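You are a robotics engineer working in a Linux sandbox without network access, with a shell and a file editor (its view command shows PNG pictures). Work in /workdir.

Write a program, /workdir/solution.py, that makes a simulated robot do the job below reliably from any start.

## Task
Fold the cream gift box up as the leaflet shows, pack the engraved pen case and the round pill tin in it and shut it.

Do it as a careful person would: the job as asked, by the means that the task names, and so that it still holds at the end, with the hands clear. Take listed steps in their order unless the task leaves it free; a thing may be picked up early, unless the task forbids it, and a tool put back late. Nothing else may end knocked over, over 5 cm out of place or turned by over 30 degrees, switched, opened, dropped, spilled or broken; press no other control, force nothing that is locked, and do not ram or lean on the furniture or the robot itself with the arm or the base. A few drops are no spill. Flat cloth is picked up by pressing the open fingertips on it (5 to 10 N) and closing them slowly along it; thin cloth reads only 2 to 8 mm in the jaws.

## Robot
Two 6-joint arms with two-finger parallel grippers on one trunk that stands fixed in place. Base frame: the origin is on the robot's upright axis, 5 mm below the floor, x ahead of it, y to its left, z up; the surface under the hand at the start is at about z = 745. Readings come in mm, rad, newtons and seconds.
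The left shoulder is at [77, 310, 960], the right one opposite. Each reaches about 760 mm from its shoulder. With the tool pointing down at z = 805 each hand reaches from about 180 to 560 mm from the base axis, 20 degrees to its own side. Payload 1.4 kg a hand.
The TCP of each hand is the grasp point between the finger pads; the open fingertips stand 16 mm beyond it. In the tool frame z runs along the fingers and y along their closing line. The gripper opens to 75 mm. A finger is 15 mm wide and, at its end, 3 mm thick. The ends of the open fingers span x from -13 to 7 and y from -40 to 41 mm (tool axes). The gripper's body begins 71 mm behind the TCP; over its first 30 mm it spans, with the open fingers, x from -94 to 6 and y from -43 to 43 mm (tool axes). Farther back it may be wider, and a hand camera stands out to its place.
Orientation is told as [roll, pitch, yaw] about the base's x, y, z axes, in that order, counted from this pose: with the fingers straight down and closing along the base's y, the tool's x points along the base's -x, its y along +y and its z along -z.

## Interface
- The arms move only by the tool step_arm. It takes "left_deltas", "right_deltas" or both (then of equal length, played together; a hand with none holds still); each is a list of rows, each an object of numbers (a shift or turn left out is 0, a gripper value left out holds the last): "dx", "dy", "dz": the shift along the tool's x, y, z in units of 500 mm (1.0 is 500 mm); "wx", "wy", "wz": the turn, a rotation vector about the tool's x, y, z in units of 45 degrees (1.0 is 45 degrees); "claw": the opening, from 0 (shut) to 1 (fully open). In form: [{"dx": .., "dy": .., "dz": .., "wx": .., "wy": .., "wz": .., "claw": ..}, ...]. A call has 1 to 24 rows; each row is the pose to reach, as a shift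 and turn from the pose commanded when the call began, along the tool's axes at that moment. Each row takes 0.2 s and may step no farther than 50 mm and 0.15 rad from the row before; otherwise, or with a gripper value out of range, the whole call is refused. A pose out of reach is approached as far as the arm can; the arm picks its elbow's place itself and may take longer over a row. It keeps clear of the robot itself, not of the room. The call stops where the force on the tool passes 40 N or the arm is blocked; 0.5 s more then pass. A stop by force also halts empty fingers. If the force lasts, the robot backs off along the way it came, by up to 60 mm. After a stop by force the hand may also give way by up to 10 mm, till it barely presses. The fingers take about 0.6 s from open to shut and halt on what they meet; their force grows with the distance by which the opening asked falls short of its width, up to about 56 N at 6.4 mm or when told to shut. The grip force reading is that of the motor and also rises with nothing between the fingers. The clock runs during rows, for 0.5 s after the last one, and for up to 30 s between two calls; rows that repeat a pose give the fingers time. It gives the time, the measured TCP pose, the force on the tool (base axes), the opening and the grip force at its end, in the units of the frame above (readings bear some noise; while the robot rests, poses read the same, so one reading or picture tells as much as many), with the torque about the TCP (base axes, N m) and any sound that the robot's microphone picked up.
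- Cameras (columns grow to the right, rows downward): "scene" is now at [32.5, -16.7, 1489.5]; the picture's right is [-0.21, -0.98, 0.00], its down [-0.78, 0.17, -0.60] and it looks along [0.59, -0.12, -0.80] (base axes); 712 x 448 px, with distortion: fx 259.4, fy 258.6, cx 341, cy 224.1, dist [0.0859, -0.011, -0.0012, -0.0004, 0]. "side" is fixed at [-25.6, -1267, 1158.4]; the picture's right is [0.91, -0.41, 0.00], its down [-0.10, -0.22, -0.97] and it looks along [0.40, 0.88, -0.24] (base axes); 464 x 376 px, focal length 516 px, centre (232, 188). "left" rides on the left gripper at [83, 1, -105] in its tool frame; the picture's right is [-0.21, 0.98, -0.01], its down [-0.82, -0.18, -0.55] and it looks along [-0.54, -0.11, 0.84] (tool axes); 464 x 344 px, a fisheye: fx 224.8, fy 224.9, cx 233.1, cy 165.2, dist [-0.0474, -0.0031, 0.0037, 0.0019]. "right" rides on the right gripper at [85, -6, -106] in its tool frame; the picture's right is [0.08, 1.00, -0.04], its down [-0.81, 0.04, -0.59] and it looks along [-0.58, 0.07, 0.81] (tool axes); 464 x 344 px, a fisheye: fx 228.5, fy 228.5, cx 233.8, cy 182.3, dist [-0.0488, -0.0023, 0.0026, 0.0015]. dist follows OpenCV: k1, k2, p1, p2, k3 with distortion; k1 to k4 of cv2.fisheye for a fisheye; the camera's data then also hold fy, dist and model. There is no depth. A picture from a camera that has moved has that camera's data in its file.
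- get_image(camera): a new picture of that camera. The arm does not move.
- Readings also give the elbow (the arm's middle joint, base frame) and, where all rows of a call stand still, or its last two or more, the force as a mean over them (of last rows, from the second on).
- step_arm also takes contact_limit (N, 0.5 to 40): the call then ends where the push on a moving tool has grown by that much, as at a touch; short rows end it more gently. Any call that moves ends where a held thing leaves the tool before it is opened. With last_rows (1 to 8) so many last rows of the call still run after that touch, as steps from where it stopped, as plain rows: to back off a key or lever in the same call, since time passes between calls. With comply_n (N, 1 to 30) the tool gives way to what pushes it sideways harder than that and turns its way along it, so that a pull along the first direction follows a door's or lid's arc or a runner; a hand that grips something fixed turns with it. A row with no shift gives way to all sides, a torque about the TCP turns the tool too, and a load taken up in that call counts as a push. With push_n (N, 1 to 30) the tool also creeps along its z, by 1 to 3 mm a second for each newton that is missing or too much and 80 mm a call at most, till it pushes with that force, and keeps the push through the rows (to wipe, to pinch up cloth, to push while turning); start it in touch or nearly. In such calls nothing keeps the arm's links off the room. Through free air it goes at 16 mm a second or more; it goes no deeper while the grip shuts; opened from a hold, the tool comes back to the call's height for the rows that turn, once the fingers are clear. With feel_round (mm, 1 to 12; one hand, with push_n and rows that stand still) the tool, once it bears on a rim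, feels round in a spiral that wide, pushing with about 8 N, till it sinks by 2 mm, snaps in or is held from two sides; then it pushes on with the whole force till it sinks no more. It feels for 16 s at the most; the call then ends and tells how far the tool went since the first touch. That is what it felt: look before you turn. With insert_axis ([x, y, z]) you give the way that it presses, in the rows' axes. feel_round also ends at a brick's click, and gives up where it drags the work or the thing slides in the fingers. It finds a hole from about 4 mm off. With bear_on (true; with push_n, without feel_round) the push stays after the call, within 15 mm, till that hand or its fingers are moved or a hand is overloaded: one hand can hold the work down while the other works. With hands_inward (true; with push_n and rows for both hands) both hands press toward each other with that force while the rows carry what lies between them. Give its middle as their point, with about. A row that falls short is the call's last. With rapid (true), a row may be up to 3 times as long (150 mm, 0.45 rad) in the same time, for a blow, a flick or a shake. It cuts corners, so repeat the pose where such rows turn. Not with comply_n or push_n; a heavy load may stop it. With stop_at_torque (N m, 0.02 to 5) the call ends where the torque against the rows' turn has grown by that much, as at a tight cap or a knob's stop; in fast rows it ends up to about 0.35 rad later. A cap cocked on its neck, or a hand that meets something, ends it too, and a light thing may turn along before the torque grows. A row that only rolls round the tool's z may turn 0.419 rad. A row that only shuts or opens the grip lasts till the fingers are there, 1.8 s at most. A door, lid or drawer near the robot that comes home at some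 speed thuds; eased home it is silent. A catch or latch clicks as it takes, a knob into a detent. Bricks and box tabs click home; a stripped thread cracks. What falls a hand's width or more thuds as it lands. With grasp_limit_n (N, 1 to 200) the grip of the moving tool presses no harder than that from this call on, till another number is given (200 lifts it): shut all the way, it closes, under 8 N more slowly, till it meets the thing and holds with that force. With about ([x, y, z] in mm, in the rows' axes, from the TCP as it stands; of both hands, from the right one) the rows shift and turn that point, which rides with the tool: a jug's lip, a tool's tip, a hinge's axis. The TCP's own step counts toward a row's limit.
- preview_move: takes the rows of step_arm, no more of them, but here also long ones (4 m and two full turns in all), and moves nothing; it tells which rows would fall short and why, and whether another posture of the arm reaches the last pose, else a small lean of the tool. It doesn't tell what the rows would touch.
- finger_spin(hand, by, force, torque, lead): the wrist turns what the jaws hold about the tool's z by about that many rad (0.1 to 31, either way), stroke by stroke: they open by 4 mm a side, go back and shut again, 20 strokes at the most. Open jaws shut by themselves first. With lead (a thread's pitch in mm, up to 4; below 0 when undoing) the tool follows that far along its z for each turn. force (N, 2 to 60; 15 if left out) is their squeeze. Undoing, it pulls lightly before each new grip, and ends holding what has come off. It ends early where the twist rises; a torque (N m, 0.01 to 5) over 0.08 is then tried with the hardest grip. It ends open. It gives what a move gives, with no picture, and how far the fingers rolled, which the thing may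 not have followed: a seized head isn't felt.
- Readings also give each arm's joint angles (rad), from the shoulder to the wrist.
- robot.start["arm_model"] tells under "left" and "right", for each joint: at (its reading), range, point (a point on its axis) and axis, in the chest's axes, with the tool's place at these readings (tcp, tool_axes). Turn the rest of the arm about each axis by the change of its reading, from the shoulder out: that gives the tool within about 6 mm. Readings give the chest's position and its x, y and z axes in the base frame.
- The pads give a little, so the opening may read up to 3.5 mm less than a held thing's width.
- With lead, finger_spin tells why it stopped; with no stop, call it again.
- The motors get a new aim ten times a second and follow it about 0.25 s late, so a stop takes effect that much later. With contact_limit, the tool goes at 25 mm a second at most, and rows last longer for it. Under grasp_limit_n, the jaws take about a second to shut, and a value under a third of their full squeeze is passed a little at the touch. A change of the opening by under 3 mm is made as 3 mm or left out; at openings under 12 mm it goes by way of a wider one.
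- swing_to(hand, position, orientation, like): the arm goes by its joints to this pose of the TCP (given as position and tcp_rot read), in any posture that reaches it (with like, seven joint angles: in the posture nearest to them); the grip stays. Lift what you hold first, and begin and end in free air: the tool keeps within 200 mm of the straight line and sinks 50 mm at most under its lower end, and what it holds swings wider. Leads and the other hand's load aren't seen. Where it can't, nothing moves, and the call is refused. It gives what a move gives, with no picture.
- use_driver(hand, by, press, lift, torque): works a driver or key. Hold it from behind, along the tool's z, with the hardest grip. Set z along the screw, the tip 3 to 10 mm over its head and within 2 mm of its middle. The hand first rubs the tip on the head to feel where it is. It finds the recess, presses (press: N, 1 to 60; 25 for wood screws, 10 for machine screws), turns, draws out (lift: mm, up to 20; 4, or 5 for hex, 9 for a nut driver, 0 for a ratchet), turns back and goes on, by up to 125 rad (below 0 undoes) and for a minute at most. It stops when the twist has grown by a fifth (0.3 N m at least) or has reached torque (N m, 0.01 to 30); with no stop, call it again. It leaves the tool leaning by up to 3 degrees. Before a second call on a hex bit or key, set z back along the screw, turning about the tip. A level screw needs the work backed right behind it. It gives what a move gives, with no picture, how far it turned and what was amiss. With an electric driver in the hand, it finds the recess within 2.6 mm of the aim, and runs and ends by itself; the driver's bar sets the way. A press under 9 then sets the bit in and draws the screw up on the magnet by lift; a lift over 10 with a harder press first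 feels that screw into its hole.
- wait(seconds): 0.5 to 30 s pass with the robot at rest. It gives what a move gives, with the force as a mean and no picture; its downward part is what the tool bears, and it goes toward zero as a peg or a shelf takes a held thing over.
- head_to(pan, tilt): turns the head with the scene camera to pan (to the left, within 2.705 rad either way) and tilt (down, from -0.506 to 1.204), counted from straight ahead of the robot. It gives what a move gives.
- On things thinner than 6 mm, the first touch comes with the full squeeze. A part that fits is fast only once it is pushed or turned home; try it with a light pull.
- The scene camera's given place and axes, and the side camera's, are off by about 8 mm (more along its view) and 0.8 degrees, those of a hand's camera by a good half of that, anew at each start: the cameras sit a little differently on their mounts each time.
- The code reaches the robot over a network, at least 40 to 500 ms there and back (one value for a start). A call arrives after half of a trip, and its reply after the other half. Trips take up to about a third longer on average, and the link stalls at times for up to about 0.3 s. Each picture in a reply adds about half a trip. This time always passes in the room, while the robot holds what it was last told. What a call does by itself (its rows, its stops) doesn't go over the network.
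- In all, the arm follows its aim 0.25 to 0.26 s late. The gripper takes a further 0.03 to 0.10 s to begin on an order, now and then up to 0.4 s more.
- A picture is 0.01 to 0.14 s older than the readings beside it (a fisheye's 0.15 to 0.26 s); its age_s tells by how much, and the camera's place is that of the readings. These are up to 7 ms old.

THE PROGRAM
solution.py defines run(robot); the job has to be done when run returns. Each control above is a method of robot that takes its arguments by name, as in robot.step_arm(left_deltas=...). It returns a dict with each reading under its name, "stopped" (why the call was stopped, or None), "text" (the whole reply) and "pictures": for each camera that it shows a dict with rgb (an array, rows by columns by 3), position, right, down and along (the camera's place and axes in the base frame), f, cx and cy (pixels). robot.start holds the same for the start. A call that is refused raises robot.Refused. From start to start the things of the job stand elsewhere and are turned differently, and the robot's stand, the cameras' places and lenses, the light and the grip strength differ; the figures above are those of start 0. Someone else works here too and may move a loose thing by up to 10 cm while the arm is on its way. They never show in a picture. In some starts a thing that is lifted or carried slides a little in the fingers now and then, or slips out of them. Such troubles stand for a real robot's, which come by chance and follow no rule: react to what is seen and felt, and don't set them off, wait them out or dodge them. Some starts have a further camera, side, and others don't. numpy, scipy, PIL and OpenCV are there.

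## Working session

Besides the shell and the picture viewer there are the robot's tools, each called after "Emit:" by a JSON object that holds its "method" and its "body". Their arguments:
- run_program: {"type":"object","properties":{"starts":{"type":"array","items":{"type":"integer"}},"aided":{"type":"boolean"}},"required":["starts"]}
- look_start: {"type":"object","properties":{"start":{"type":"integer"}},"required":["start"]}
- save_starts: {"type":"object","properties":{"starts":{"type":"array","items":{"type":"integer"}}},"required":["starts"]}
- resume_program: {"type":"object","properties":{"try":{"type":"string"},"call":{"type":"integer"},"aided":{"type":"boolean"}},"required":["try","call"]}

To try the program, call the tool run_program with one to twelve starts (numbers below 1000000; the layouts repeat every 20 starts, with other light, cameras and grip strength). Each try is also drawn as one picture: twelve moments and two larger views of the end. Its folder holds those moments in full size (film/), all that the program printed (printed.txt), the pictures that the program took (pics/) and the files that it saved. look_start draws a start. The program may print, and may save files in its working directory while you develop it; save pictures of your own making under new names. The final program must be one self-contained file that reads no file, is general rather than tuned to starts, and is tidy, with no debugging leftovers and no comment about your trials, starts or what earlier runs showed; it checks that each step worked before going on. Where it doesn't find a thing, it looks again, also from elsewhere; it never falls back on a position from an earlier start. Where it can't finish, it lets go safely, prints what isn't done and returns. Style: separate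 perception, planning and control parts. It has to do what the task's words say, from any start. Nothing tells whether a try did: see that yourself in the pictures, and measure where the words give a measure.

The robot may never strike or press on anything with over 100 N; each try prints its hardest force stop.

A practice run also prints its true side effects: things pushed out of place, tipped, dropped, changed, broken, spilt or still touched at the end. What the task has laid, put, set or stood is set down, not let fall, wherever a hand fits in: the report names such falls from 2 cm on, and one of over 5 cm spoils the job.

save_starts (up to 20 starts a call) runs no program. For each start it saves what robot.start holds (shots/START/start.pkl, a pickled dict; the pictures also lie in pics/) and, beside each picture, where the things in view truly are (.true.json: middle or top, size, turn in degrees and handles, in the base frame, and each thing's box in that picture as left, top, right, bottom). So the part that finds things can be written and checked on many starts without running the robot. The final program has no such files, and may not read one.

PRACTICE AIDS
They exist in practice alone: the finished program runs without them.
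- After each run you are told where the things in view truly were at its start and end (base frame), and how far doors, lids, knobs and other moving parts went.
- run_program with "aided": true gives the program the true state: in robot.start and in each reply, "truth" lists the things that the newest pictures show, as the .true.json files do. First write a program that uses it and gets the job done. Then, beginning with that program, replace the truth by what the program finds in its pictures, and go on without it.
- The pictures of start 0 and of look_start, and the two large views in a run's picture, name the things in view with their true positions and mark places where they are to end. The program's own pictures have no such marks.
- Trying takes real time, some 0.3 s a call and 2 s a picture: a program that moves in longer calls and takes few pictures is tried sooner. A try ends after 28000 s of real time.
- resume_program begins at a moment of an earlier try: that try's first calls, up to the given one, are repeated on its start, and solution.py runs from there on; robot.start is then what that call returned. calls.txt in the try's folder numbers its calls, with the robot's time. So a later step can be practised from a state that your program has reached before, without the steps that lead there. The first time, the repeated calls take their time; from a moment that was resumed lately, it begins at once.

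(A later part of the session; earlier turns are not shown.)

```bash
cd /workdir && ls dev && wc -l dev/*.py && cat dev/mk dev/out && cat dev/shape.py
```

```text
act.py
box0.py
box1.py
cal0.py
cal_data.py
cam.py
ctl.py
ctl0.py
dry.py
e1.py
e10.py
e11.py
e12.py
e2.py
e3.py
e4.py
e5.py
e6.py
e7.py
e8.py
e9.py
err0.py
err1.py
fit0.py
fr0.py
geo0.py
kin.py
lab.py
last
mk
mont.py
off.py
ops0.py
out
plan.py
shape.py
trace.py
  129 dev/act.py
   28 dev/box0.py
   49 dev/box1.py
   21 dev/cal0.py
    1 dev/cal_data.py
   44 dev/cam.py
  136 dev/ctl.py
   47 dev/ctl0.py
   36 dev/dry.py
   28 dev/e1.py
   17 dev/e10.py
    7 dev/e11.py
   19 dev/e12.py
   31 dev/e2.py
   17 dev/e3.py
   41 dev/e4.py
   26 dev/e5.py
   28 dev/e6.py
   26 dev/e7.py
   25 dev/e8.py
   11 dev/e9.py
   18 dev/err0.py
   27 dev/err1.py
   38 dev/fit0.py
   30 dev/fr0.py
   18 dev/geo0.py
  113 dev/kin.py
   24 dev/lab.py
   19 dev/mont.py
   39 dev/off.py
   52 dev/ops0.py
  260 dev/plan.py
  136 dev/shape.py
   11 dev/trace.py
 1552 total
cd /workdir; cat dev/kin.py dev/cam.py dev/shape.py dev/ctl.py dev/plan.py dev/act.py dev/lab.py dev/cal_data.py dev/box1.py dev/$1.py > solution.py
if [ -n "$2" ]; then python3 - $2 $3 >> solution.py <<'P'
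exec(open('/workdir/dev/off.py').read())
L=load(sys.argv[1]); n=int(sys.argv[2]); T={}
for e in L:
    if e[0]>n: break
    last=e
    for t in e[3].get('truth') or []: T[t['name']]=t
print('RESUME =',repr(pickle.dumps(last[4]))); print('RESUME_T =',repr(list(T.values()))); print('RESUME_N =',n)
P
fi
for r in $(bash /workdir/dev/last ${1:-1}); do echo "== $(basename $r)"; sed -E 's/ +/ /g; s/\.0?([], ])/\1/g; s/\[ /[/g' $r/out.txt; done


def beads(start, end, count, radius):
    return np.column_stack([np.linspace(start, end, count), np.full(count, float(radius))])


def finger_balls(side):
    rows = []
    for depth, count in ((3, 2), (14, 3), (28, 4), (45, 4), (65, 4)):
        half = 1.5 + 0.115 * depth
        rows.append(beads([7 - half, side * half, 16 - depth], [half - 8 - 1.05 * depth, side * half, 16 - depth], count, half))
    return np.vstack(rows + [[[-92, side * 9, -56, 10]]])


FINGER_BALLS = np.vstack([finger_balls(1), finger_balls(-1)])
FINGERS = len(FINGER_BALLS)
HAND_BALLS = np.vstack([beads([x, -29, -86], [x, 29, -86], 3, 19) for x in (-8, -44, -80)]
                       + [beads([-44, 0, -120], [-44, 0, -180], 3, 34), beads([0, 0, -150], [62, 0, -120], 4, 10),
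                          [[88, 0, -112, 21]]])


def hand_balls(pos, rot, gap):
    balls = np.vstack([FINGER_BALLS, HAND_BALLS])
    balls[:FINGERS, 1] += np.sign(balls[:FINGERS, 1]) * gap / 2
    balls[:, :3] = pos + balls[:, :3] @ rot.T
    return balls


def arm_balls(hand, q, gap):
    """The arm's shape as balls (x, y, z, radius), the fingers first."""
    points, axes, pos, rot = chain(hand, q)
    shoulder, elbow, cuff, wrist = points[1:5]
    knee = elbow + turn(axes[1], q[1] + q[2] - np.pi / 2) @ [0, 0, 60]
    motor = wrist + axes[4] * (55 if hand == "left" else -55)
    return np.vstack([hand_balls(pos, rot, gap), beads(motor, cuff, 3, 38), beads(cuff, knee, 7, 32),
                      beads(elbow, (elbow + shoulder) / 2, 3, 48)])


CARD = 3.2
STRIP = 2 * CARD


class Panel:
    """A flat part of the blank. Its axes: x away from its crease, y along it, z to the box's inside."""

    def __init__(self, parent, hinge, out, outline):
        self.parent = parent
        self.hinge = np.array([*hinge, 0.0])
        self.axes = np.column_stack([[*out, 0], np.cross(EZ, [*out, 0]), EZ]).astype(float)
        outline = (np.array(outline, float) - hinge) @ self.axes[:2, :2]
        middle = outline - outline.mean(0)
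        self.outline = outline[np.argsort(np.arctan2(middle[:, 1], middle[:, 0]))]
        self.length = self.outline[:, 0].max()


def cut_panels(width, depth, height):
    """The blank's panels, with x across the box and y toward its front wall."""
    a, b, h = width / 2, depth / 2, height
    lid, flap, rim, wing = -b - h, -b - h - depth + 10, b + h + STRIP, a - 4.3
    ear, ear_end, tall = b - 3.3, b - 3 + 0.313 * width, a + h - 1.5

    def both(*points):
        return [(s * x, y) for x, y in points for s in (1, -1)]

    panels = {"base": Panel(None, (0, 0), (1, 0), both((a, b), (a, -b))),
              "front": Panel("base", (0, b), (0, 1), both((a, b), (a, b + h))),
              "top": Panel("front", (0, b + h), (0, 1), both((a - 3, b + h), (a - 3, rim))),
              "inner": Panel("top", (0, rim), (0, 1), both((a - 3, rim), (a - 5, rim + h - 0.4))),
              "back": Panel("base", (0, -b), (0, -1), both((a - 2, -b), (a - 2, lid))),
              "lid": Panel("back", (0, lid), (0, -1), both((wing, lid), (wing, flap))),
              "flap": Panel("lid", (0, flap), (0, -1), both((a - 10, flap), (a - 21.5, flap - h + 9)))}
    for s, mark in ((1, "+"), (-1, "-")):
        for name, parent, hinge, out, outline in (
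                ("side", "base", (a, 0), (1, 0), [(a, ear), (a + h, ear), (a + h, -ear), (a, -ear)]),
                ("front ear", "side" + mark, (a + h / 2, ear), (0, 1),
                 [(a + 3, ear), (a + 3, ear_end), (tall - 10, ear_end), (tall, ear_end - 20), (tall, ear)]),
                ("back ear", "side" + mark, (a + h / 2, -ear), (0, -1),
                 [(a + 3, -ear), (a + 3, lid - 2), (tall - 10, lid - 2), (tall, lid + 19), (tall, -ear)]),
                ("wing", "lid", (wing, (lid + flap) / 2), (1, 0),
                 [(wing, lid - 3), (wing + 19, lid - 15), (wing + h - 8.5, lid - 47), (wing + h - 8.5, flap + 23),
                  (wing, flap + 7.5)])):
            panels[name + mark] = Panel(parent, *(np.multiply(p, (s, 1)) for p in (hinge, out, outline)))
    return panels


class Box:
    """The blank: its size, where its base lies, and each crease's angle in degrees."""

    def __init__(self, size, origin, yaw, angles=None, panels=None):
        self.size, self.origin, self.yaw = np.array(size, float), np.array(origin, float), yaw
        self.rot = turn(EZ, yaw)
        self.panels = panels or cut_panels(*size)
        self.angles = {**dict.fromkeys(self.panels, 0.0), **(angles or {})}
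        self.frames = {"base": (self.origin + EZ * CARD / 2, self.rot)}

    def folded(self, angles):
        return Box(self.size, self.origin, self.yaw, {**self.angles, **angles}, self.panels)

    def toward(self, other, share):
        return self.folded({name: a + (other.angles[name] - a) * share for name, a in self.angles.items()})

    def placed(self, origin, yaw):
        return Box(self.size, origin, yaw, self.angles, self.panels)

    def frame(self, name):
        if name not in self.frames:
            panel = self.panels[name]
            parent = self.panels[panel.parent]
            origin, rot = self.frame(panel.parent)
            flat = rot @ parent.axes.T
            self.frames[name] = (origin + flat @ (panel.hinge - parent.hinge),
                                 flat @ panel.axes @ turn(EY, -np.radians(self.angles[name])))
        return self.frames[name]

    def point(self, name, local):
        origin, rot = self.frame(name)
        return origin + np.asarray(local, float) @ rot.T

    def corners(self, name):
        outline = self.panels[name].outline
        return self.point(name, np.column_stack([outline, np.zeros(len(outline))]))

    def distance(self, name, points):
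        origin, rot = self.frame(name)
        return plate_distance((points - origin) @ rot, self.panels[name].outline) - CARD / 2


def beyond(flat, outline):
    """How far points lie outside a convex, anticlockwise outline (below 0 inside)."""
    edges = np.roll(outline, -1, 0) - outline
    normals = edges[:, ::-1] * [1, -1] / np.linalg.norm(edges, axis=1)[:, None]
    return (flat @ normals.T - (outline * normals).sum(1)).max(-1)


def plate_distance(local, outline):
    return np.hypot(np.maximum(beyond(local[..., :2], outline), 0), local[..., 2])
```

```bash
cd /workdir && cat dev/kin.py dev/cam.py dev/ctl.py
```

```text
import numpy as np
from scipy.spatial.transform import Rotation as Rot

HANDS = ("left", "right")
EX, EY, EZ = np.eye(3)
TOOL_DOWN = np.diag([-1.0, 1.0, -1.0])
TOOL_AT_ZERO = np.array([[0, 0, 1], [0, 1, 0], [-1, 0, 0]], float)
JOINT_RANGE = np.array([[-2.583, 3.019], [-1.536, 2.059], [0.035, 3.054],
                        [-1.536, 1.536], [0.035, 3.107], [-2.059, 2.059]])


def unit(v):
    v = np.asarray(v, float)
    return v / max(np.linalg.norm(v), 1e-12)


def turn(axis, angle):
    x, y, z = unit(axis)
    k = np.array([[0, -z, y], [z, 0, -x], [-y, x, 0]])
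    return np.eye(3) + np.sin(angle) * k + (1 - np.cos(angle)) * k @ k


def rotvec(rot):
    return Rot.from_matrix(rot).as_rotvec()


def from_rotvec(v):
    return turn(v, np.linalg.norm(v))


def from_rpy(rpy):
    return Rot.from_euler("xyz", rpy).as_matrix() @ TOOL_DOWN


def to_rpy(rot):
    return Rot.from_matrix(rot @ TOOL_DOWN).as_euler("xyz")


def chain(hand, q):
    """The joints' points and axes, and the tool's pose."""
    s = 1.0 if hand == "right" else -1.0
    base = np.array([60.0, -300.0 * s, 960.0])
    pan = turn(EZ, s * q[0])
    shoulder = base + pan @ [20, 0, 0]
    elbow = shoulder + pan @ turn(EY, q[1]) @ [0, 0, 264]
    cuff = elbow + pan @ turn(EY, q[1] + q[2] - np.pi / 2) @ [245, 0, 60]
    pitched = pan @ turn(EY, q[1] + q[2] + q[3] - np.pi / 2)
    wrist = cuff + pitched @ [74, 0, 0]
    rot = pitched @ turn(EZ, -s * (q[4] - np.pi / 2)) @ turn(EX, s * q[5]) @ TOOL_AT_ZERO
    points = np.array([base, shoulder, elbow, cuff, wrist, wrist])
    axes = np.array([s * EZ, pan[:, 1], pan[:, 1], pan[:, 1], -s * pitched[:, 2], s * rot[:, 2]])
    return points, axes, wrist + rot @ [44, 0, 166.3], rot


def forward(hand, q):
    return chain(hand, q)[2:]


def levers(hand, q, point):
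    """How far a point of the tool (tool axes) moves for a radian of each joint."""
    points, axes, pos, rot = chain(hand, q)
    return np.cross(axes, pos + rot @ point - points)


def inverse(hand, pos, rot):
    """Joint angles for a tool pose, and by how many mm the arm could stretch farther."""
    s = 1.0 if hand == "right" else -1.0
    wrist = pos - rot @ [44, 0, 166.3] - [60.0, -300.0 * s, 960.0]
    pan = np.arctan2(wrist[1], wrist[0])
    m = turn(EZ, -pan) @ rot @ TOOL_AT_ZERO.T
    pitch = np.arctan2(-m[2, 0], m[0, 0])
    yaw = np.arcsin(np.clip(m[1, 0], -1, 1))
    roll = np.arctan2(-m[1, 2], m[1, 1])
    out = np.hypot(wrist[0], wrist[1]) - 20 - 74 * np.cos(pitch)
    up = wrist[2] + 74 * np.sin(pitch)
    span, upper, fore = np.hypot(out, up), 264.0, np.hypot(245, 60)
    lean = np.arccos(np.clip((span ** 2 + upper ** 2 - fore ** 2) / (2 * span * upper), -1, 1))
    bend = np.arccos(np.clip((span ** 2 - upper ** 2 - fore ** 2) / (2 * upper * fore), -1, 1))
    q2 = np.arctan2(out, up) - lean
    q3 = bend + np.arctan2(60, 245)
    q = np.array([s * pan, q2, q3, pitch - q2 - q3 + np.pi / 2, np.pi / 2 - s * yaw, s * roll])
    return q, upper + fore - span


class ArmModel:
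    """Where the tool and its camera truly are, for given motor readings."""

    SPREAD = np.r_[[0.04] * 6, [6.0] * 3, [0.02] * 3, [0.012] * 3, [0.002] * 6, [2.5] * 3, [0.007] * 3]
    USUAL = np.r_[np.zeros(12), 0.005, 0.012, 0.01, 0.004, 0, 0, 0, 0.0007, 0.001, np.zeros(6)]
    MIDDLE = np.array([380.0, 0.0, 780.0])

    def __init__(self, hand):
        self.hand = hand
        self.set(np.zeros(len(self.SPREAD)))

    def set(self, scores):
        self.scores = np.array(scores, float)
        x = self.USUAL + self.scores * self.SPREAD
        self.offset, self.shift, self.tilt = x[:6], x[6:9], from_rotvec(x[9:12])
        self.sag, self.play = np.r_[0, x[12:15], 0, 0], x[15:21]
        self.camera_shift, self.camera_tilt = x[21:24], from_rotvec(x[24:27])

    def weight(self, q):
        return -levers(self.hand, q, [-40, 0, -110])[:, 2] / 400

    def pose(self, q, drive=0.0, weight=None):
        weight = self.weight(q) if weight is None else weight
        pos, rot = forward(self.hand, q + self.offset + self.sag * weight - self.play * drive)
        return self.MIDDLE + self.shift + self.tilt @ (pos - self.MIDDLE), self.tilt @ rot

    def joints(self, pos, rot):
        q, spare = inverse(self.hand, self.MIDDLE + self.tilt.T @ (pos - self.MIDDLE - self.shift), self.tilt.T @ rot)
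        return q - self.offset - self.sag * self.weight(q), spare
import cv2


class Camera:
    """A picture with its lens and its place: rot has the columns right, down, along."""

    def __init__(self, pic):
        self.rgb = np.asarray(pic["rgb"])
        self.pos = np.array(pic["position"], float)
        u, _, vt = np.linalg.svd(np.column_stack([pic["right"], pic["down"], pic["along"]]))
        self.rot = u @ vt
        self.focal = np.array([pic["f"], pic.get("fy", pic["f"])], float)
        self.centre = np.array([pic["cx"], pic["cy"]], float) - 0.5
        self.dist = np.zeros(5) if pic.get("dist") is None else np.array(pic["dist"], float)
        self.fisheye = pic.get("model") == "fisheye"

    def pixels(self, local):
        k = self.dist
        if self.fisheye:
            r = np.maximum(np.hypot(local[..., 0], local[..., 1]), 1e-9)
            a = np.minimum(np.arctan2(r, local[..., 2]), 1.6)
            a2 = a * a
            bent = a * (1 + a2 * (k[0] + a2 * (k[1] + a2 * (k[2] + a2 * k[3]))))
            flat = local[..., :2] * (bent / r)[..., None]
        else:
            depth = np.maximum(local[..., 2], np.hypot(local[..., 0], local[..., 1]) / 2.2 + 1e-9)
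            x, y = local[..., 0] / depth, local[..., 1] / depth
            r2 = x * x + y * y
            g = 1 + r2 * (k[0] + r2 * (k[1] + r2 * k[4]))
            flat = np.stack([x * g + 2 * k[2] * x * y + k[3] * (r2 + 2 * x * x),
                             y * g + k[2] * (r2 + 2 * y * y) + 2 * k[3] * x * y], -1)
        return flat * self.focal + self.centre

    def project(self, points):
        return self.pixels((np.asarray(points, float) - self.pos) @ self.rot)

    def rays(self, pixels):
        flat = ((np.asarray(pixels, float).reshape(-1, 1, 2) - self.centre) / self.focal)
        if self.fisheye:
            flat = cv2.fisheye.undistortPoints(flat, np.eye(3), self.dist[:4])
        else:
            flat = cv2.undistortPoints(flat, np.eye(3), self.dist)
        local = np.column_stack([flat.reshape(-1, 2), np.ones(len(flat))])
        return (local / np.linalg.norm(local, axis=1)[:, None]) @ self.rot.T


TIP = np.array([0.0, 0.0, 16.0])
OPENING = 75.0


class Stopped(Exception):
    """A move was cut short."""


class Aim:
    """Where a hand is to be: the point between its fingertips, its axes, opening and push."""

    def __init__(self, tip, rot, gap=0.0, push=(0.0, 0.0, 0.0)):
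        self.tip, self.rot = np.array(tip, float), rot
        self.gap, self.push = float(gap), np.array(push, float)

    def but(self, **changes):
        return Aim(**{**vars(self), **changes})

    def moved(self, shift):
        return self.but(tip=self.tip + shift)

    def toward(self, other, share):
        return Aim(self.tip + (other.tip - self.tip) * share,
                   self.rot @ from_rotvec(rotvec(self.rot.T @ other.rot) * share),
                   self.gap + (other.gap - self.gap) * share,
                   self.push + (other.push - self.push) * share)


class Arms:
    """Moves the fingertips along true paths, allowing for the joints' errors, friction and give."""

    STIFFNESS = np.array([80.0, 80.0, 80.0, 40.0, 10.0, 10.0]) * 1000
    FRICTION = np.array([0.0045, 0.014, 0.009, 0.007, 0.009, 0.008])
    DROOP = np.array([0.0, 0.0, 0.002, 0.0, 0.0, 0.0])

    def __init__(self, robot):
        self.robot = robot
        self.model = {h: ArmModel(h) for h in HANDS}
        self.sent = {h: (np.array(robot.start[h + "_position"]), from_rpy(robot.start[h + "_tcp_rot"])) for h in HANDS}
        self.drive = {h: np.zeros(6) for h in HANDS}
        self.trim = {h: np.zeros(6) for h in HANDS}
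        self.read(robot.start)
        self.aim = {h: self.at(h) for h in HANDS}

    def read(self, reply):
        self.reply = reply
        self.q = {h: np.delete(reply[h + "_joint angles"], 2) for h in HANDS}

    def strain(self, hand):
        return inverse(hand, *self.sent[hand])[0] - self.q[hand]

    def at(self, hand):
        pos, rot = self.model[hand].pose(self.q[hand], np.tanh(self.strain(hand) / 0.004))
        return Aim(pos + rot @ TIP, rot, np.clip(self.reply[hand + "_finger_gap"], 0, OPENING))

    def joints(self, hand, aim):
        return self.model[hand].joints(aim.tip - aim.rot @ TIP, aim.rot)[0]

    def spring(self, hand):
        """The fingertips' stiffness in N/mm."""
        arms = levers(hand, self.q[hand], TIP)
        return np.linalg.inv(arms.T @ (arms / self.STIFFNESS[:, None]))

    def aim_at(self, hand, q, gap):
        pos, rot = self.model[hand].pose(q)
        return Aim(pos + rot @ TIP, rot, gap)

    def _commands(self, hand, aims):
        before, out = self.joints(hand, self.aim[hand]), []
        for aim in aims:
            q = self.joints(hand, aim)
            self.drive[hand] = np.clip(self.drive[hand] + (q - before) / 0.002, -1, 1)
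            before = q
            q = q + self.drive[hand] * (self.FRICTION + self.model[hand].play) - self.DROOP + self.trim[hand]
            q = q + levers(hand, q, TIP) @ aim.push / self.STIFFNESS
            out.append((*forward(hand, q), aim.gap))
        self.aim[hand] = aims[-1]
        return out

    def move(self, ways, step=30.0, rest=0, **options):
        """Plays the hands' lists of aims together; step is the longest row in mm."""
        ways = {h: list(w) if isinstance(w, (list, tuple)) else [w] for h, w in ways.items()}
        legs = max(map(len, ways.values()))
        ways = {h: [self.aim[h]] + w + w[-1:] * (legs - len(w)) for h, w in ways.items()}
        aims = {h: [] for h in ways}
        for i in range(legs):
            count = int(np.ceil(max(max(np.linalg.norm(w[i + 1].tip - w[i].tip) / step, 1,
                                        np.linalg.norm(rotvec(w[i].rot.T @ w[i + 1].rot)) / min(0.1, step / 100),
                                        abs(w[i + 1].gap - w[i].gap) / 25,
                                        np.linalg.norm(w[i + 1].push - w[i].push) / 2.5) for w in ways.values())))
            for h, w in ways.items():
                aims[h] += [w[i].toward(w[i + 1], (k + 1) / count) for k in range(count)]
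        self.play({h: a + a[-1:] * rest for h, a in aims.items()}, **options)

    def travel(self, routes):
        """Moves the hands through free air along lists of joint angles, with an opening each."""
        aims = {h: [] for h in routes}
        for h, (route, gap) in routes.items():
            for q0, q1 in zip(route, route[1:]):
                count = int(max(np.abs(q1 - q0)[:3].sum() / 0.085, np.abs(q1 - q0).sum() / 0.14)) + 1
                aims[h] += [self.aim_at(h, q, gap) for q in np.linspace(q0, q1, count + 1)[1:]]
        count = max(map(len, aims.values()))
        self.play({h: [a[min((k + 1) * len(a) // count, len(a) - 1)] for k in range(-1, count)] for h, a in aims.items()})

    def play(self, aims, **options):
        rows = {h: self._commands(h, a) for h, a in aims.items()}
        for first in range(0, max(map(len, rows.values())), 24):
            call = {h + "_deltas": self._relative(h, r[first:first + 24]) for h, r in rows.items()}
            self.read(self.robot.step_arm(**call, **options))
            short = [h for h in rows if h + " hand out of reach" in self.reply["text"]]
            if self.reply["stopped"] or short:
                for h in rows:
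                    if self.reply["stopped"] or h in short:
                        self.sent[h] = forward(h, self.q[h] + self.drive[h] * self.FRICTION * (not self.reply["stopped"]))
                    self.aim[h] = self.at(h).but(gap=self.aim[h].gap)
                raise Stopped(self.reply["stopped"] or [l for l in self.reply["text"].split('\n') if 'out of reach' in l])

    def settle(self, hand):
        """Makes the robot's commanded pose agree with the one kept here, which a stop upsets."""
        pos, rot = self.sent[hand]
        self.read(self.robot.swing_to(hand=hand, position=pos.tolist(), orientation=to_rpy(rot).tolist()))

    def _relative(self, hand, commands):
        pos0, rot0 = self.sent[hand]
        self.sent[hand] = commands[-1][:2]
        names = ("dx", "dy", "dz", "wx", "wy", "wz", "claw")
        return [dict(zip(names, map(float, [*rot0.T @ (pos - pos0) / 500, *rotvec(rot0.T @ rot) / (np.pi / 4),
                                            np.clip(gap / OPENING, 0, 1)]))) for pos, rot, gap in commands]


def pointing(z, y):
    z = unit(z)
    y = unit(y - z * np.dot(y, z))
    return np.column_stack([np.cross(y, z), y, z])
```

```bash
cd /workdir && cat dev/plan.py
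```

```text
from itertools import product
ENOUGH = 25.0
READY = np.array([-0.3, 0.05, 1.25, 1.25, 1.57, 0.0])


def other(hand):
    return HANDS[hand == "left"]


def tilt(axis, degrees):
    return turn(axis, np.radians(degrees))


class Stroke:
    """A way for one hand: key aims with the box's shape at each, and the panels it may touch."""

    def __init__(self, hand, keys, touch=(), cost=0.0, **details):
        self.hand, self.keys, self.touch, self.cost = hand, keys, touch, cost
        self.aims = [aim for aim, _ in keys]
        self.margin, self.balls = -np.inf, None
        vars(self).update(details)


class Planner:
    """Picks the ways that keep the arms within their ranges and clear of everything."""

    DECK_EDGE, DECK_MIDDLE, DECK_HALF = 170.0, 822.0, 33.0

    def __init__(self, arms):
        self.arms = arms
        self.leaflet = None
        self.things = {}

    def room(self, balls, box, touch=()):
        p, r = balls[:, :3], balls[:, 3]
        deck = np.hypot(np.maximum(p[:, 0] - self.DECK_EDGE, 0), np.maximum(abs(p[:, 2] - self.DECK_MIDDLE) - self.DECK_HALF, 0))
        gaps = {"deck": (deck - r).min() - 12}
        if self.leaflet is not None:
            origin, rot, outline = self.leaflet
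            gaps["leaflet"] = (plate_distance((p - origin) @ rot, outline) - r).min() - 5
        if box is not None:
            slack = np.where(np.arange(len(r)) < FINGERS, 10.0, 0.0) - r
            gaps["table"] = (p[:, 2] - box.origin[2] + slack)[r > 4].min() * 1.5
            for name in box.panels:
                gaps[name] = (box.distance(name, p) + slack)[FINGERS * (name in touch):].min()
        for name, thing in self.things.items():
            gaps[name] = apart(balls[FINGERS * (name in touch):], thing)
        self.why = min(gaps, key=gaps.get)
        return min(gaps.values())

    def reach(self, hand, aim):
        q, spare = self.arms.model[hand].joints(aim.tip - aim.rot @ TIP, aim.rot)
        sent = q + levers(hand, q, TIP) @ aim.push / Arms.STIFFNESS if aim.push.any() else q
        play = min((np.minimum(q, sent) - JOINT_RANGE[:, 0]).min(), (JOINT_RANGE[:, 1] - np.maximum(q, sent)).min())
        return q, sent, min((play - 0.03) * 200, (spare - 3) * 1.5)

    def rate(self, stroke, floor=0.0):
        poses, margin, shapes = [], ENOUGH, []
        for aim in stroke.aims:
            poses.append(self.reach(stroke.hand, aim))
            margin = min(margin, poses[-1][2]); stroke.why = 'reach'
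            if margin < floor:
                return False
        for (aim, box), (q, sent, _) in zip(stroke.keys, poses):
            shapes.append(arm_balls(stroke.hand, q, aim.gap))
            m = self.room(shapes[-1], box, stroke.touch)
            if m < margin: margin, stroke.why = m, self.why
            if sent is not q:
                shapes.append(arm_balls(stroke.hand, sent, aim.gap))
                m = self.room(shapes[-1], None) + 5
                if m < margin: margin, stroke.why = m, 'sent ' + self.why
            if margin < floor:
                return False
        stroke.margin, stroke.balls = margin, np.vstack(shapes)
        stroke.balls = stroke.balls[stroke.balls[:, 3] > 4]
        return True

    def ranked(self, strokes, count=1):
        best = []
        for stroke in sorted(strokes, key=lambda s: s.cost):
            floor = best[-1].margin - best[-1].cost + stroke.cost if len(best) == count else 0.0
            if floor >= ENOUGH:
                break
            if self.rate(stroke, max(floor, 0.0)):
                best = sorted(best + [stroke], key=lambda s: s.cost - s.margin)[:count]
        return best

    def pair(self, works, holds):
        best, score = None, -np.inf
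        holds = self.ranked(holds, 60)
        for work, hold in product(self.ranked(works, 25), holds):
            margin = min(work.margin, hold.margin)
            twist = max(abs(np.cross(aim.tip - hold.aims[1].tip, aim.push)[2]) for aim in work.aims)
            cost = work.cost + hold.cost + twist / 50
            if work.hand != hold.hand and margin - cost > score:
                margin = min(margin, apart(work.balls, hold.balls) - 12)
                if margin > 0 and margin - cost > score:
                    best, score = (work, hold, margin), margin - cost
        return best

    def route(self, hand, goal, gap, box, blocker):
        """Joint angles from where the hand is to a goal, round the box and the other arm."""
        start = self.arms.joints(hand, self.arms.aim[hand])

        def clear(q):
            balls = arm_balls(hand, q, gap)
            return min(self.room(balls, box), apart(balls, blocker) - 12)

        needed = min(ENOUGH, clear(start) - 2, clear(goal) - 2)

        def free(q0, q1):
            return all(clear(q) >= needed for q in np.linspace(q0, q1, int(np.abs(q1 - q0) @ [16, 16, 12, 8, 7, 4]) + 2))

        if free(start, goal):
            return [start, goal]
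        chance = np.random.default_rng(0)
        for spread in np.linspace(0.1, 0.8, 300):
            lift = np.array([0, -1.0, 0, 0, 0, 0]) * spread
            vias = [np.clip(start + (goal - start) * share + lift + chance.normal(size=6) * spread * 0.7,
                            JOINT_RANGE[:, 0] + 0.3, JOINT_RANGE[:, 1] - 0.1) for share in np.sort(chance.random(2))]
            route = [start, *vias, goal]
            if min(map(clear, vias)) >= needed and all(map(free, route, route[1:])):
                return route
        return None


def apart(one, two):
    square = (one[:, :3] ** 2).sum(1)[:, None] + (two[:, :3] ** 2).sum(1) - 2 * one[:, :3] @ two[:, :3].T
    return (np.sqrt(np.maximum(square, 0)) - one[:, 3:] - two[:, 3]).min()


def holds(shapes, spots, force):
    """Shut fingers pressing on the blank at one of the spots (x, y in the base's axes, and a cost)."""
    box = shapes[0]
    for hand, (x, y, cost), lean, swing, spin in product(HANDS, spots, (25, 45), (0, 35), (0, 1, -1)):
        side = 1 if hand == "left" else -1
        rot = tilt(EZ, side * swing) @ tilt(EX, -side * lean) @ tilt(EZ, 90 * spin) @ TOOL_DOWN
        down = Aim(box.point("base", [x, y, CARD / 2]), rot, 0, -force * EZ)
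        above = Aim(down.tip - rot[:, 2] * 30 + EZ * 30, rot)
        yield Stroke(hand, [(above, box)] + [(down, shape) for shape in shapes], flat_panels(shapes), cost)


def flat_panels(shapes):
    return [name for name in shapes[0].panels if all(s.corners(name)[:, 2].max() < s.origin[2] + 6 for s in shapes)]


def rolls(box, name, wanted):
    """One fingertip on a flat panel beside its crease and one against its edge roll it up."""
    panel = box.panels[name]
    origin, axes = box.folded({name: 0}).frame(name)
    edge = panel.outline[panel.outline[:, 0] > panel.length - 1, 1]
    middle, half = edge.mean(), np.ptp(edge) / 2
    for hand, along, sign, top in product(HANDS, (0, 0.25, -0.25, 0.55, -0.55), (1, -1), range(wanted, 27, -6)):
        if name == "inner" and abs(along) > 0.1:
            continue

        def pose(angle, lift, span, gap, force=0.0, along=along, sign=sign):
            rot = axes @ tilt(EY, -angle)
            foot = origin + axes @ [-1, middle + along * half, CARD / 2 + lift]
            return Aim(foot + rot[:, 0] * span / 2, rot @ pointing(-EZ, sign * EX), gap, -force * EZ)

        span = panel.length + 8
        keys = [(pose(-4, 30, span, span), box), (pose(-4, 0, span, span, 20), box),
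                (pose(top, 0, span - 7, span - 7, 16), box.folded({name: top})),
                (pose(top - 12, 40, span + 9, span + 9), box.folded({name: top / 2}))]
        yield Stroke(hand, keys, flat_panels([box.folded({name: 0})]), abs(along) * 4 + (wanted - top) / 2, pose=pose, top=top)


def bearing(box, name, along, face, depth):
    """Where a fingertip is when the finger, whose face runs along `face`, bears on a panel's outside."""
    origin, axes = box.frame(name)
    edge = origin + axes @ [box.panels[name].length, along, -CARD / 2]
    return edge + depth * (face if face @ axes[:, 2] < 0 else -axes[:, 0])


def course(box, name, stations, spacing=2.0):
    """Shapes that lead through the stations' angles, in even steps of the panel's edge."""
    shapes, edge = [box], [box.panels[name].length, 0, 0]
    for angles in stations:
        start, end = shapes[-1], shapes[-1].folded(angles)
        count = int(1.15 * np.linalg.norm(end.point(name, edge) - start.point(name, edge)) / spacing) + 1
        shapes += [start.toward(end, (k + 1) / count) for k in range(count)]
    return shapes


def slope(box, name):
    """How far a panel has turned from flat, together with the panels that it hangs on."""
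    return box.angles[name] + slope(box, box.panels[name].parent) if name != "base" else 0.0


def flat_axes(box, name):
    return box.rot @ box.panels[name].axes


def hooks(shapes, name, offsets):
    """One finger hooks under a lifted panel's edge and pushes it through a course."""
    box, axes = shapes[0], flat_axes(shapes[0], name)
    depth = min(15.0, bearing(box, name, 0, -EZ, 0)[2] - box.origin[2] - 2)
    rest = box.toward(shapes[-1], 0.45)
    for hand, along, sign, lean, cant in product(HANDS, offsets, (1, -1), (10, 18, 26), (0, 15, -15, 30, -30)):
        rot = axes @ tilt(EY, lean) @ tilt(EX, cant) @ pointing(-EZ, sign * EX)

        def key(shape, force, along=along, sign=sign, lean=lean, rot=rot):
            tip = bearing(shape, name, along, axes @ tilt(EY, lean) @ -EZ, depth) + EZ * 6 * abs(rot[2, 0])
            jam = np.interp(slope(shape, name), (35, 70, 110), (12 - lean / 5, 5, 1.5)) * (force > 0)
            return Aim(tip - rot[:, 1] * sign * 25, rot, 50, shape.frame(name)[1] @ [-jam, 0, force])

        ready, clear = key(box, 0).moved(axes[:, 0] * 9), key(rest, 0).moved(axes[:, 0] * 5)
        keys = [(ready.moved(EZ * 35), box), (ready, box)] + [(key(s, 8), s) for s in shapes[::-len(shapes) // 3][::-1]]
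        keys += [(clear, rest), (clear.moved(EZ * 45), rest)]
        yield Stroke(hand, keys, flat_panels([box]) + [name], abs(along) / 20 + abs(cant) / 10 + (26 - lean) / 2, key=key, shapes=shapes, name=name)


def curls(shapes):
    """One fingertip rolls the inner wall over into the box while the other finger stays outside."""
    box, axes = shapes[0], flat_axes(shapes[0], "inner")
    home = box.folded(dict.fromkeys(("front", "top", "inner"), 90))
    for hand, sign, cant in product(HANDS, (1, -1), (0, 15, -15)):
        def key(shape, force, gap=None, sign=sign, cant=cant):
            angle = slope(shape, "inner")
            gap = np.interp(angle, (100, 160), (30, 66)) if gap is None else gap
            rot = axes @ tilt(EY, np.interp(angle, (60, 130), (35, 0))) @ tilt(EX, cant) @ pointing(-EZ, sign * EX)
            tip = shape.point("inner", [box.panels["inner"].length - 16, 0, -CARD / 2 - np.interp(angle, (120, 180), (3, 0))])
            return Aim(tip + rot[:, 1] * sign * gap / 2, rot, gap, force * shape.frame("inner")[1][:, 2])

        ready = key(box, 0).moved(axes[:, 0] * 14)
        keys = [(ready.moved(EZ * 40), box), (ready, box)] + [(key(s, 10), s) for s in shapes[::-len(shapes) // 3][::-1]]
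        keys += [(key(home, 0, 10), home), (key(home, 0, 30).moved(EZ * 70), home)]
        yield Stroke(hand, keys, ("base", "front", "top", "inner"), abs(cant) / 5, key=key, shapes=shapes, name="inner", home=home)


def pinches(name, grips, shapes, depth, pushes=None, cost=0.0):
    """Shut fingers carry a panel through some shapes. A grip is a point, the fingers' way and a cost."""
    pushes = pushes or [np.zeros(3)] * len(shapes)
    for hand, sign, (point, way, extra) in product(HANDS, (1, -1), grips):
        local = pointing([*way, 0], sign * EZ)

        def key(shape, gap, back=0.0, push=(0, 0, 0), point=point, local=local):
            origin, axes = shape.frame(name)
            return Aim(origin + axes @ ([*point, 0] - local[:, 2] * back), axes @ local, gap, push)

        keys = [(key(shapes[0], 28, depth + 25), shapes[0]), (key(shapes[0], 28), shapes[0])]
        keys += [(key(s, CARD, 0, push), s) for s, push in zip(shapes[1:], pushes[1:])] + [(key(shapes[-1], 24, depth + 25), shapes[-1])]
        yield Stroke(hand, keys, (name, shapes[0].panels[name].parent), cost + extra, key=key, shapes=shapes, pushes=pushes)


def ear_pinches(box, name):
    panel = box.panels[name]
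    up = panel.axes[0, 1] * np.sign(panel.hinge[0])
    top = (panel.outline[:, 1] * up).max()
    grips = [((panel.length - 14, up * (top - 19)), (-np.sin(slant), -up * np.cos(slant)), abs(slant) * 10) for slant in (0, 0.25, 0.5, -0.2)]
    shapes = [box.folded({panel.parent: 87, name: angle}) for angle in (box.angles[name], 45, 90, 134, 80)]
    return pinches(name, grips, shapes, 19)


def edge_grips(box, name, depth, offsets=(0,)):
    return [((box.panels[name].length - depth, along), (-np.cos(slant), np.sin(slant)), abs(slant) * 10 + abs(along) / 20)
            for slant in (0, 0.3, -0.3) for along in offsets]
```

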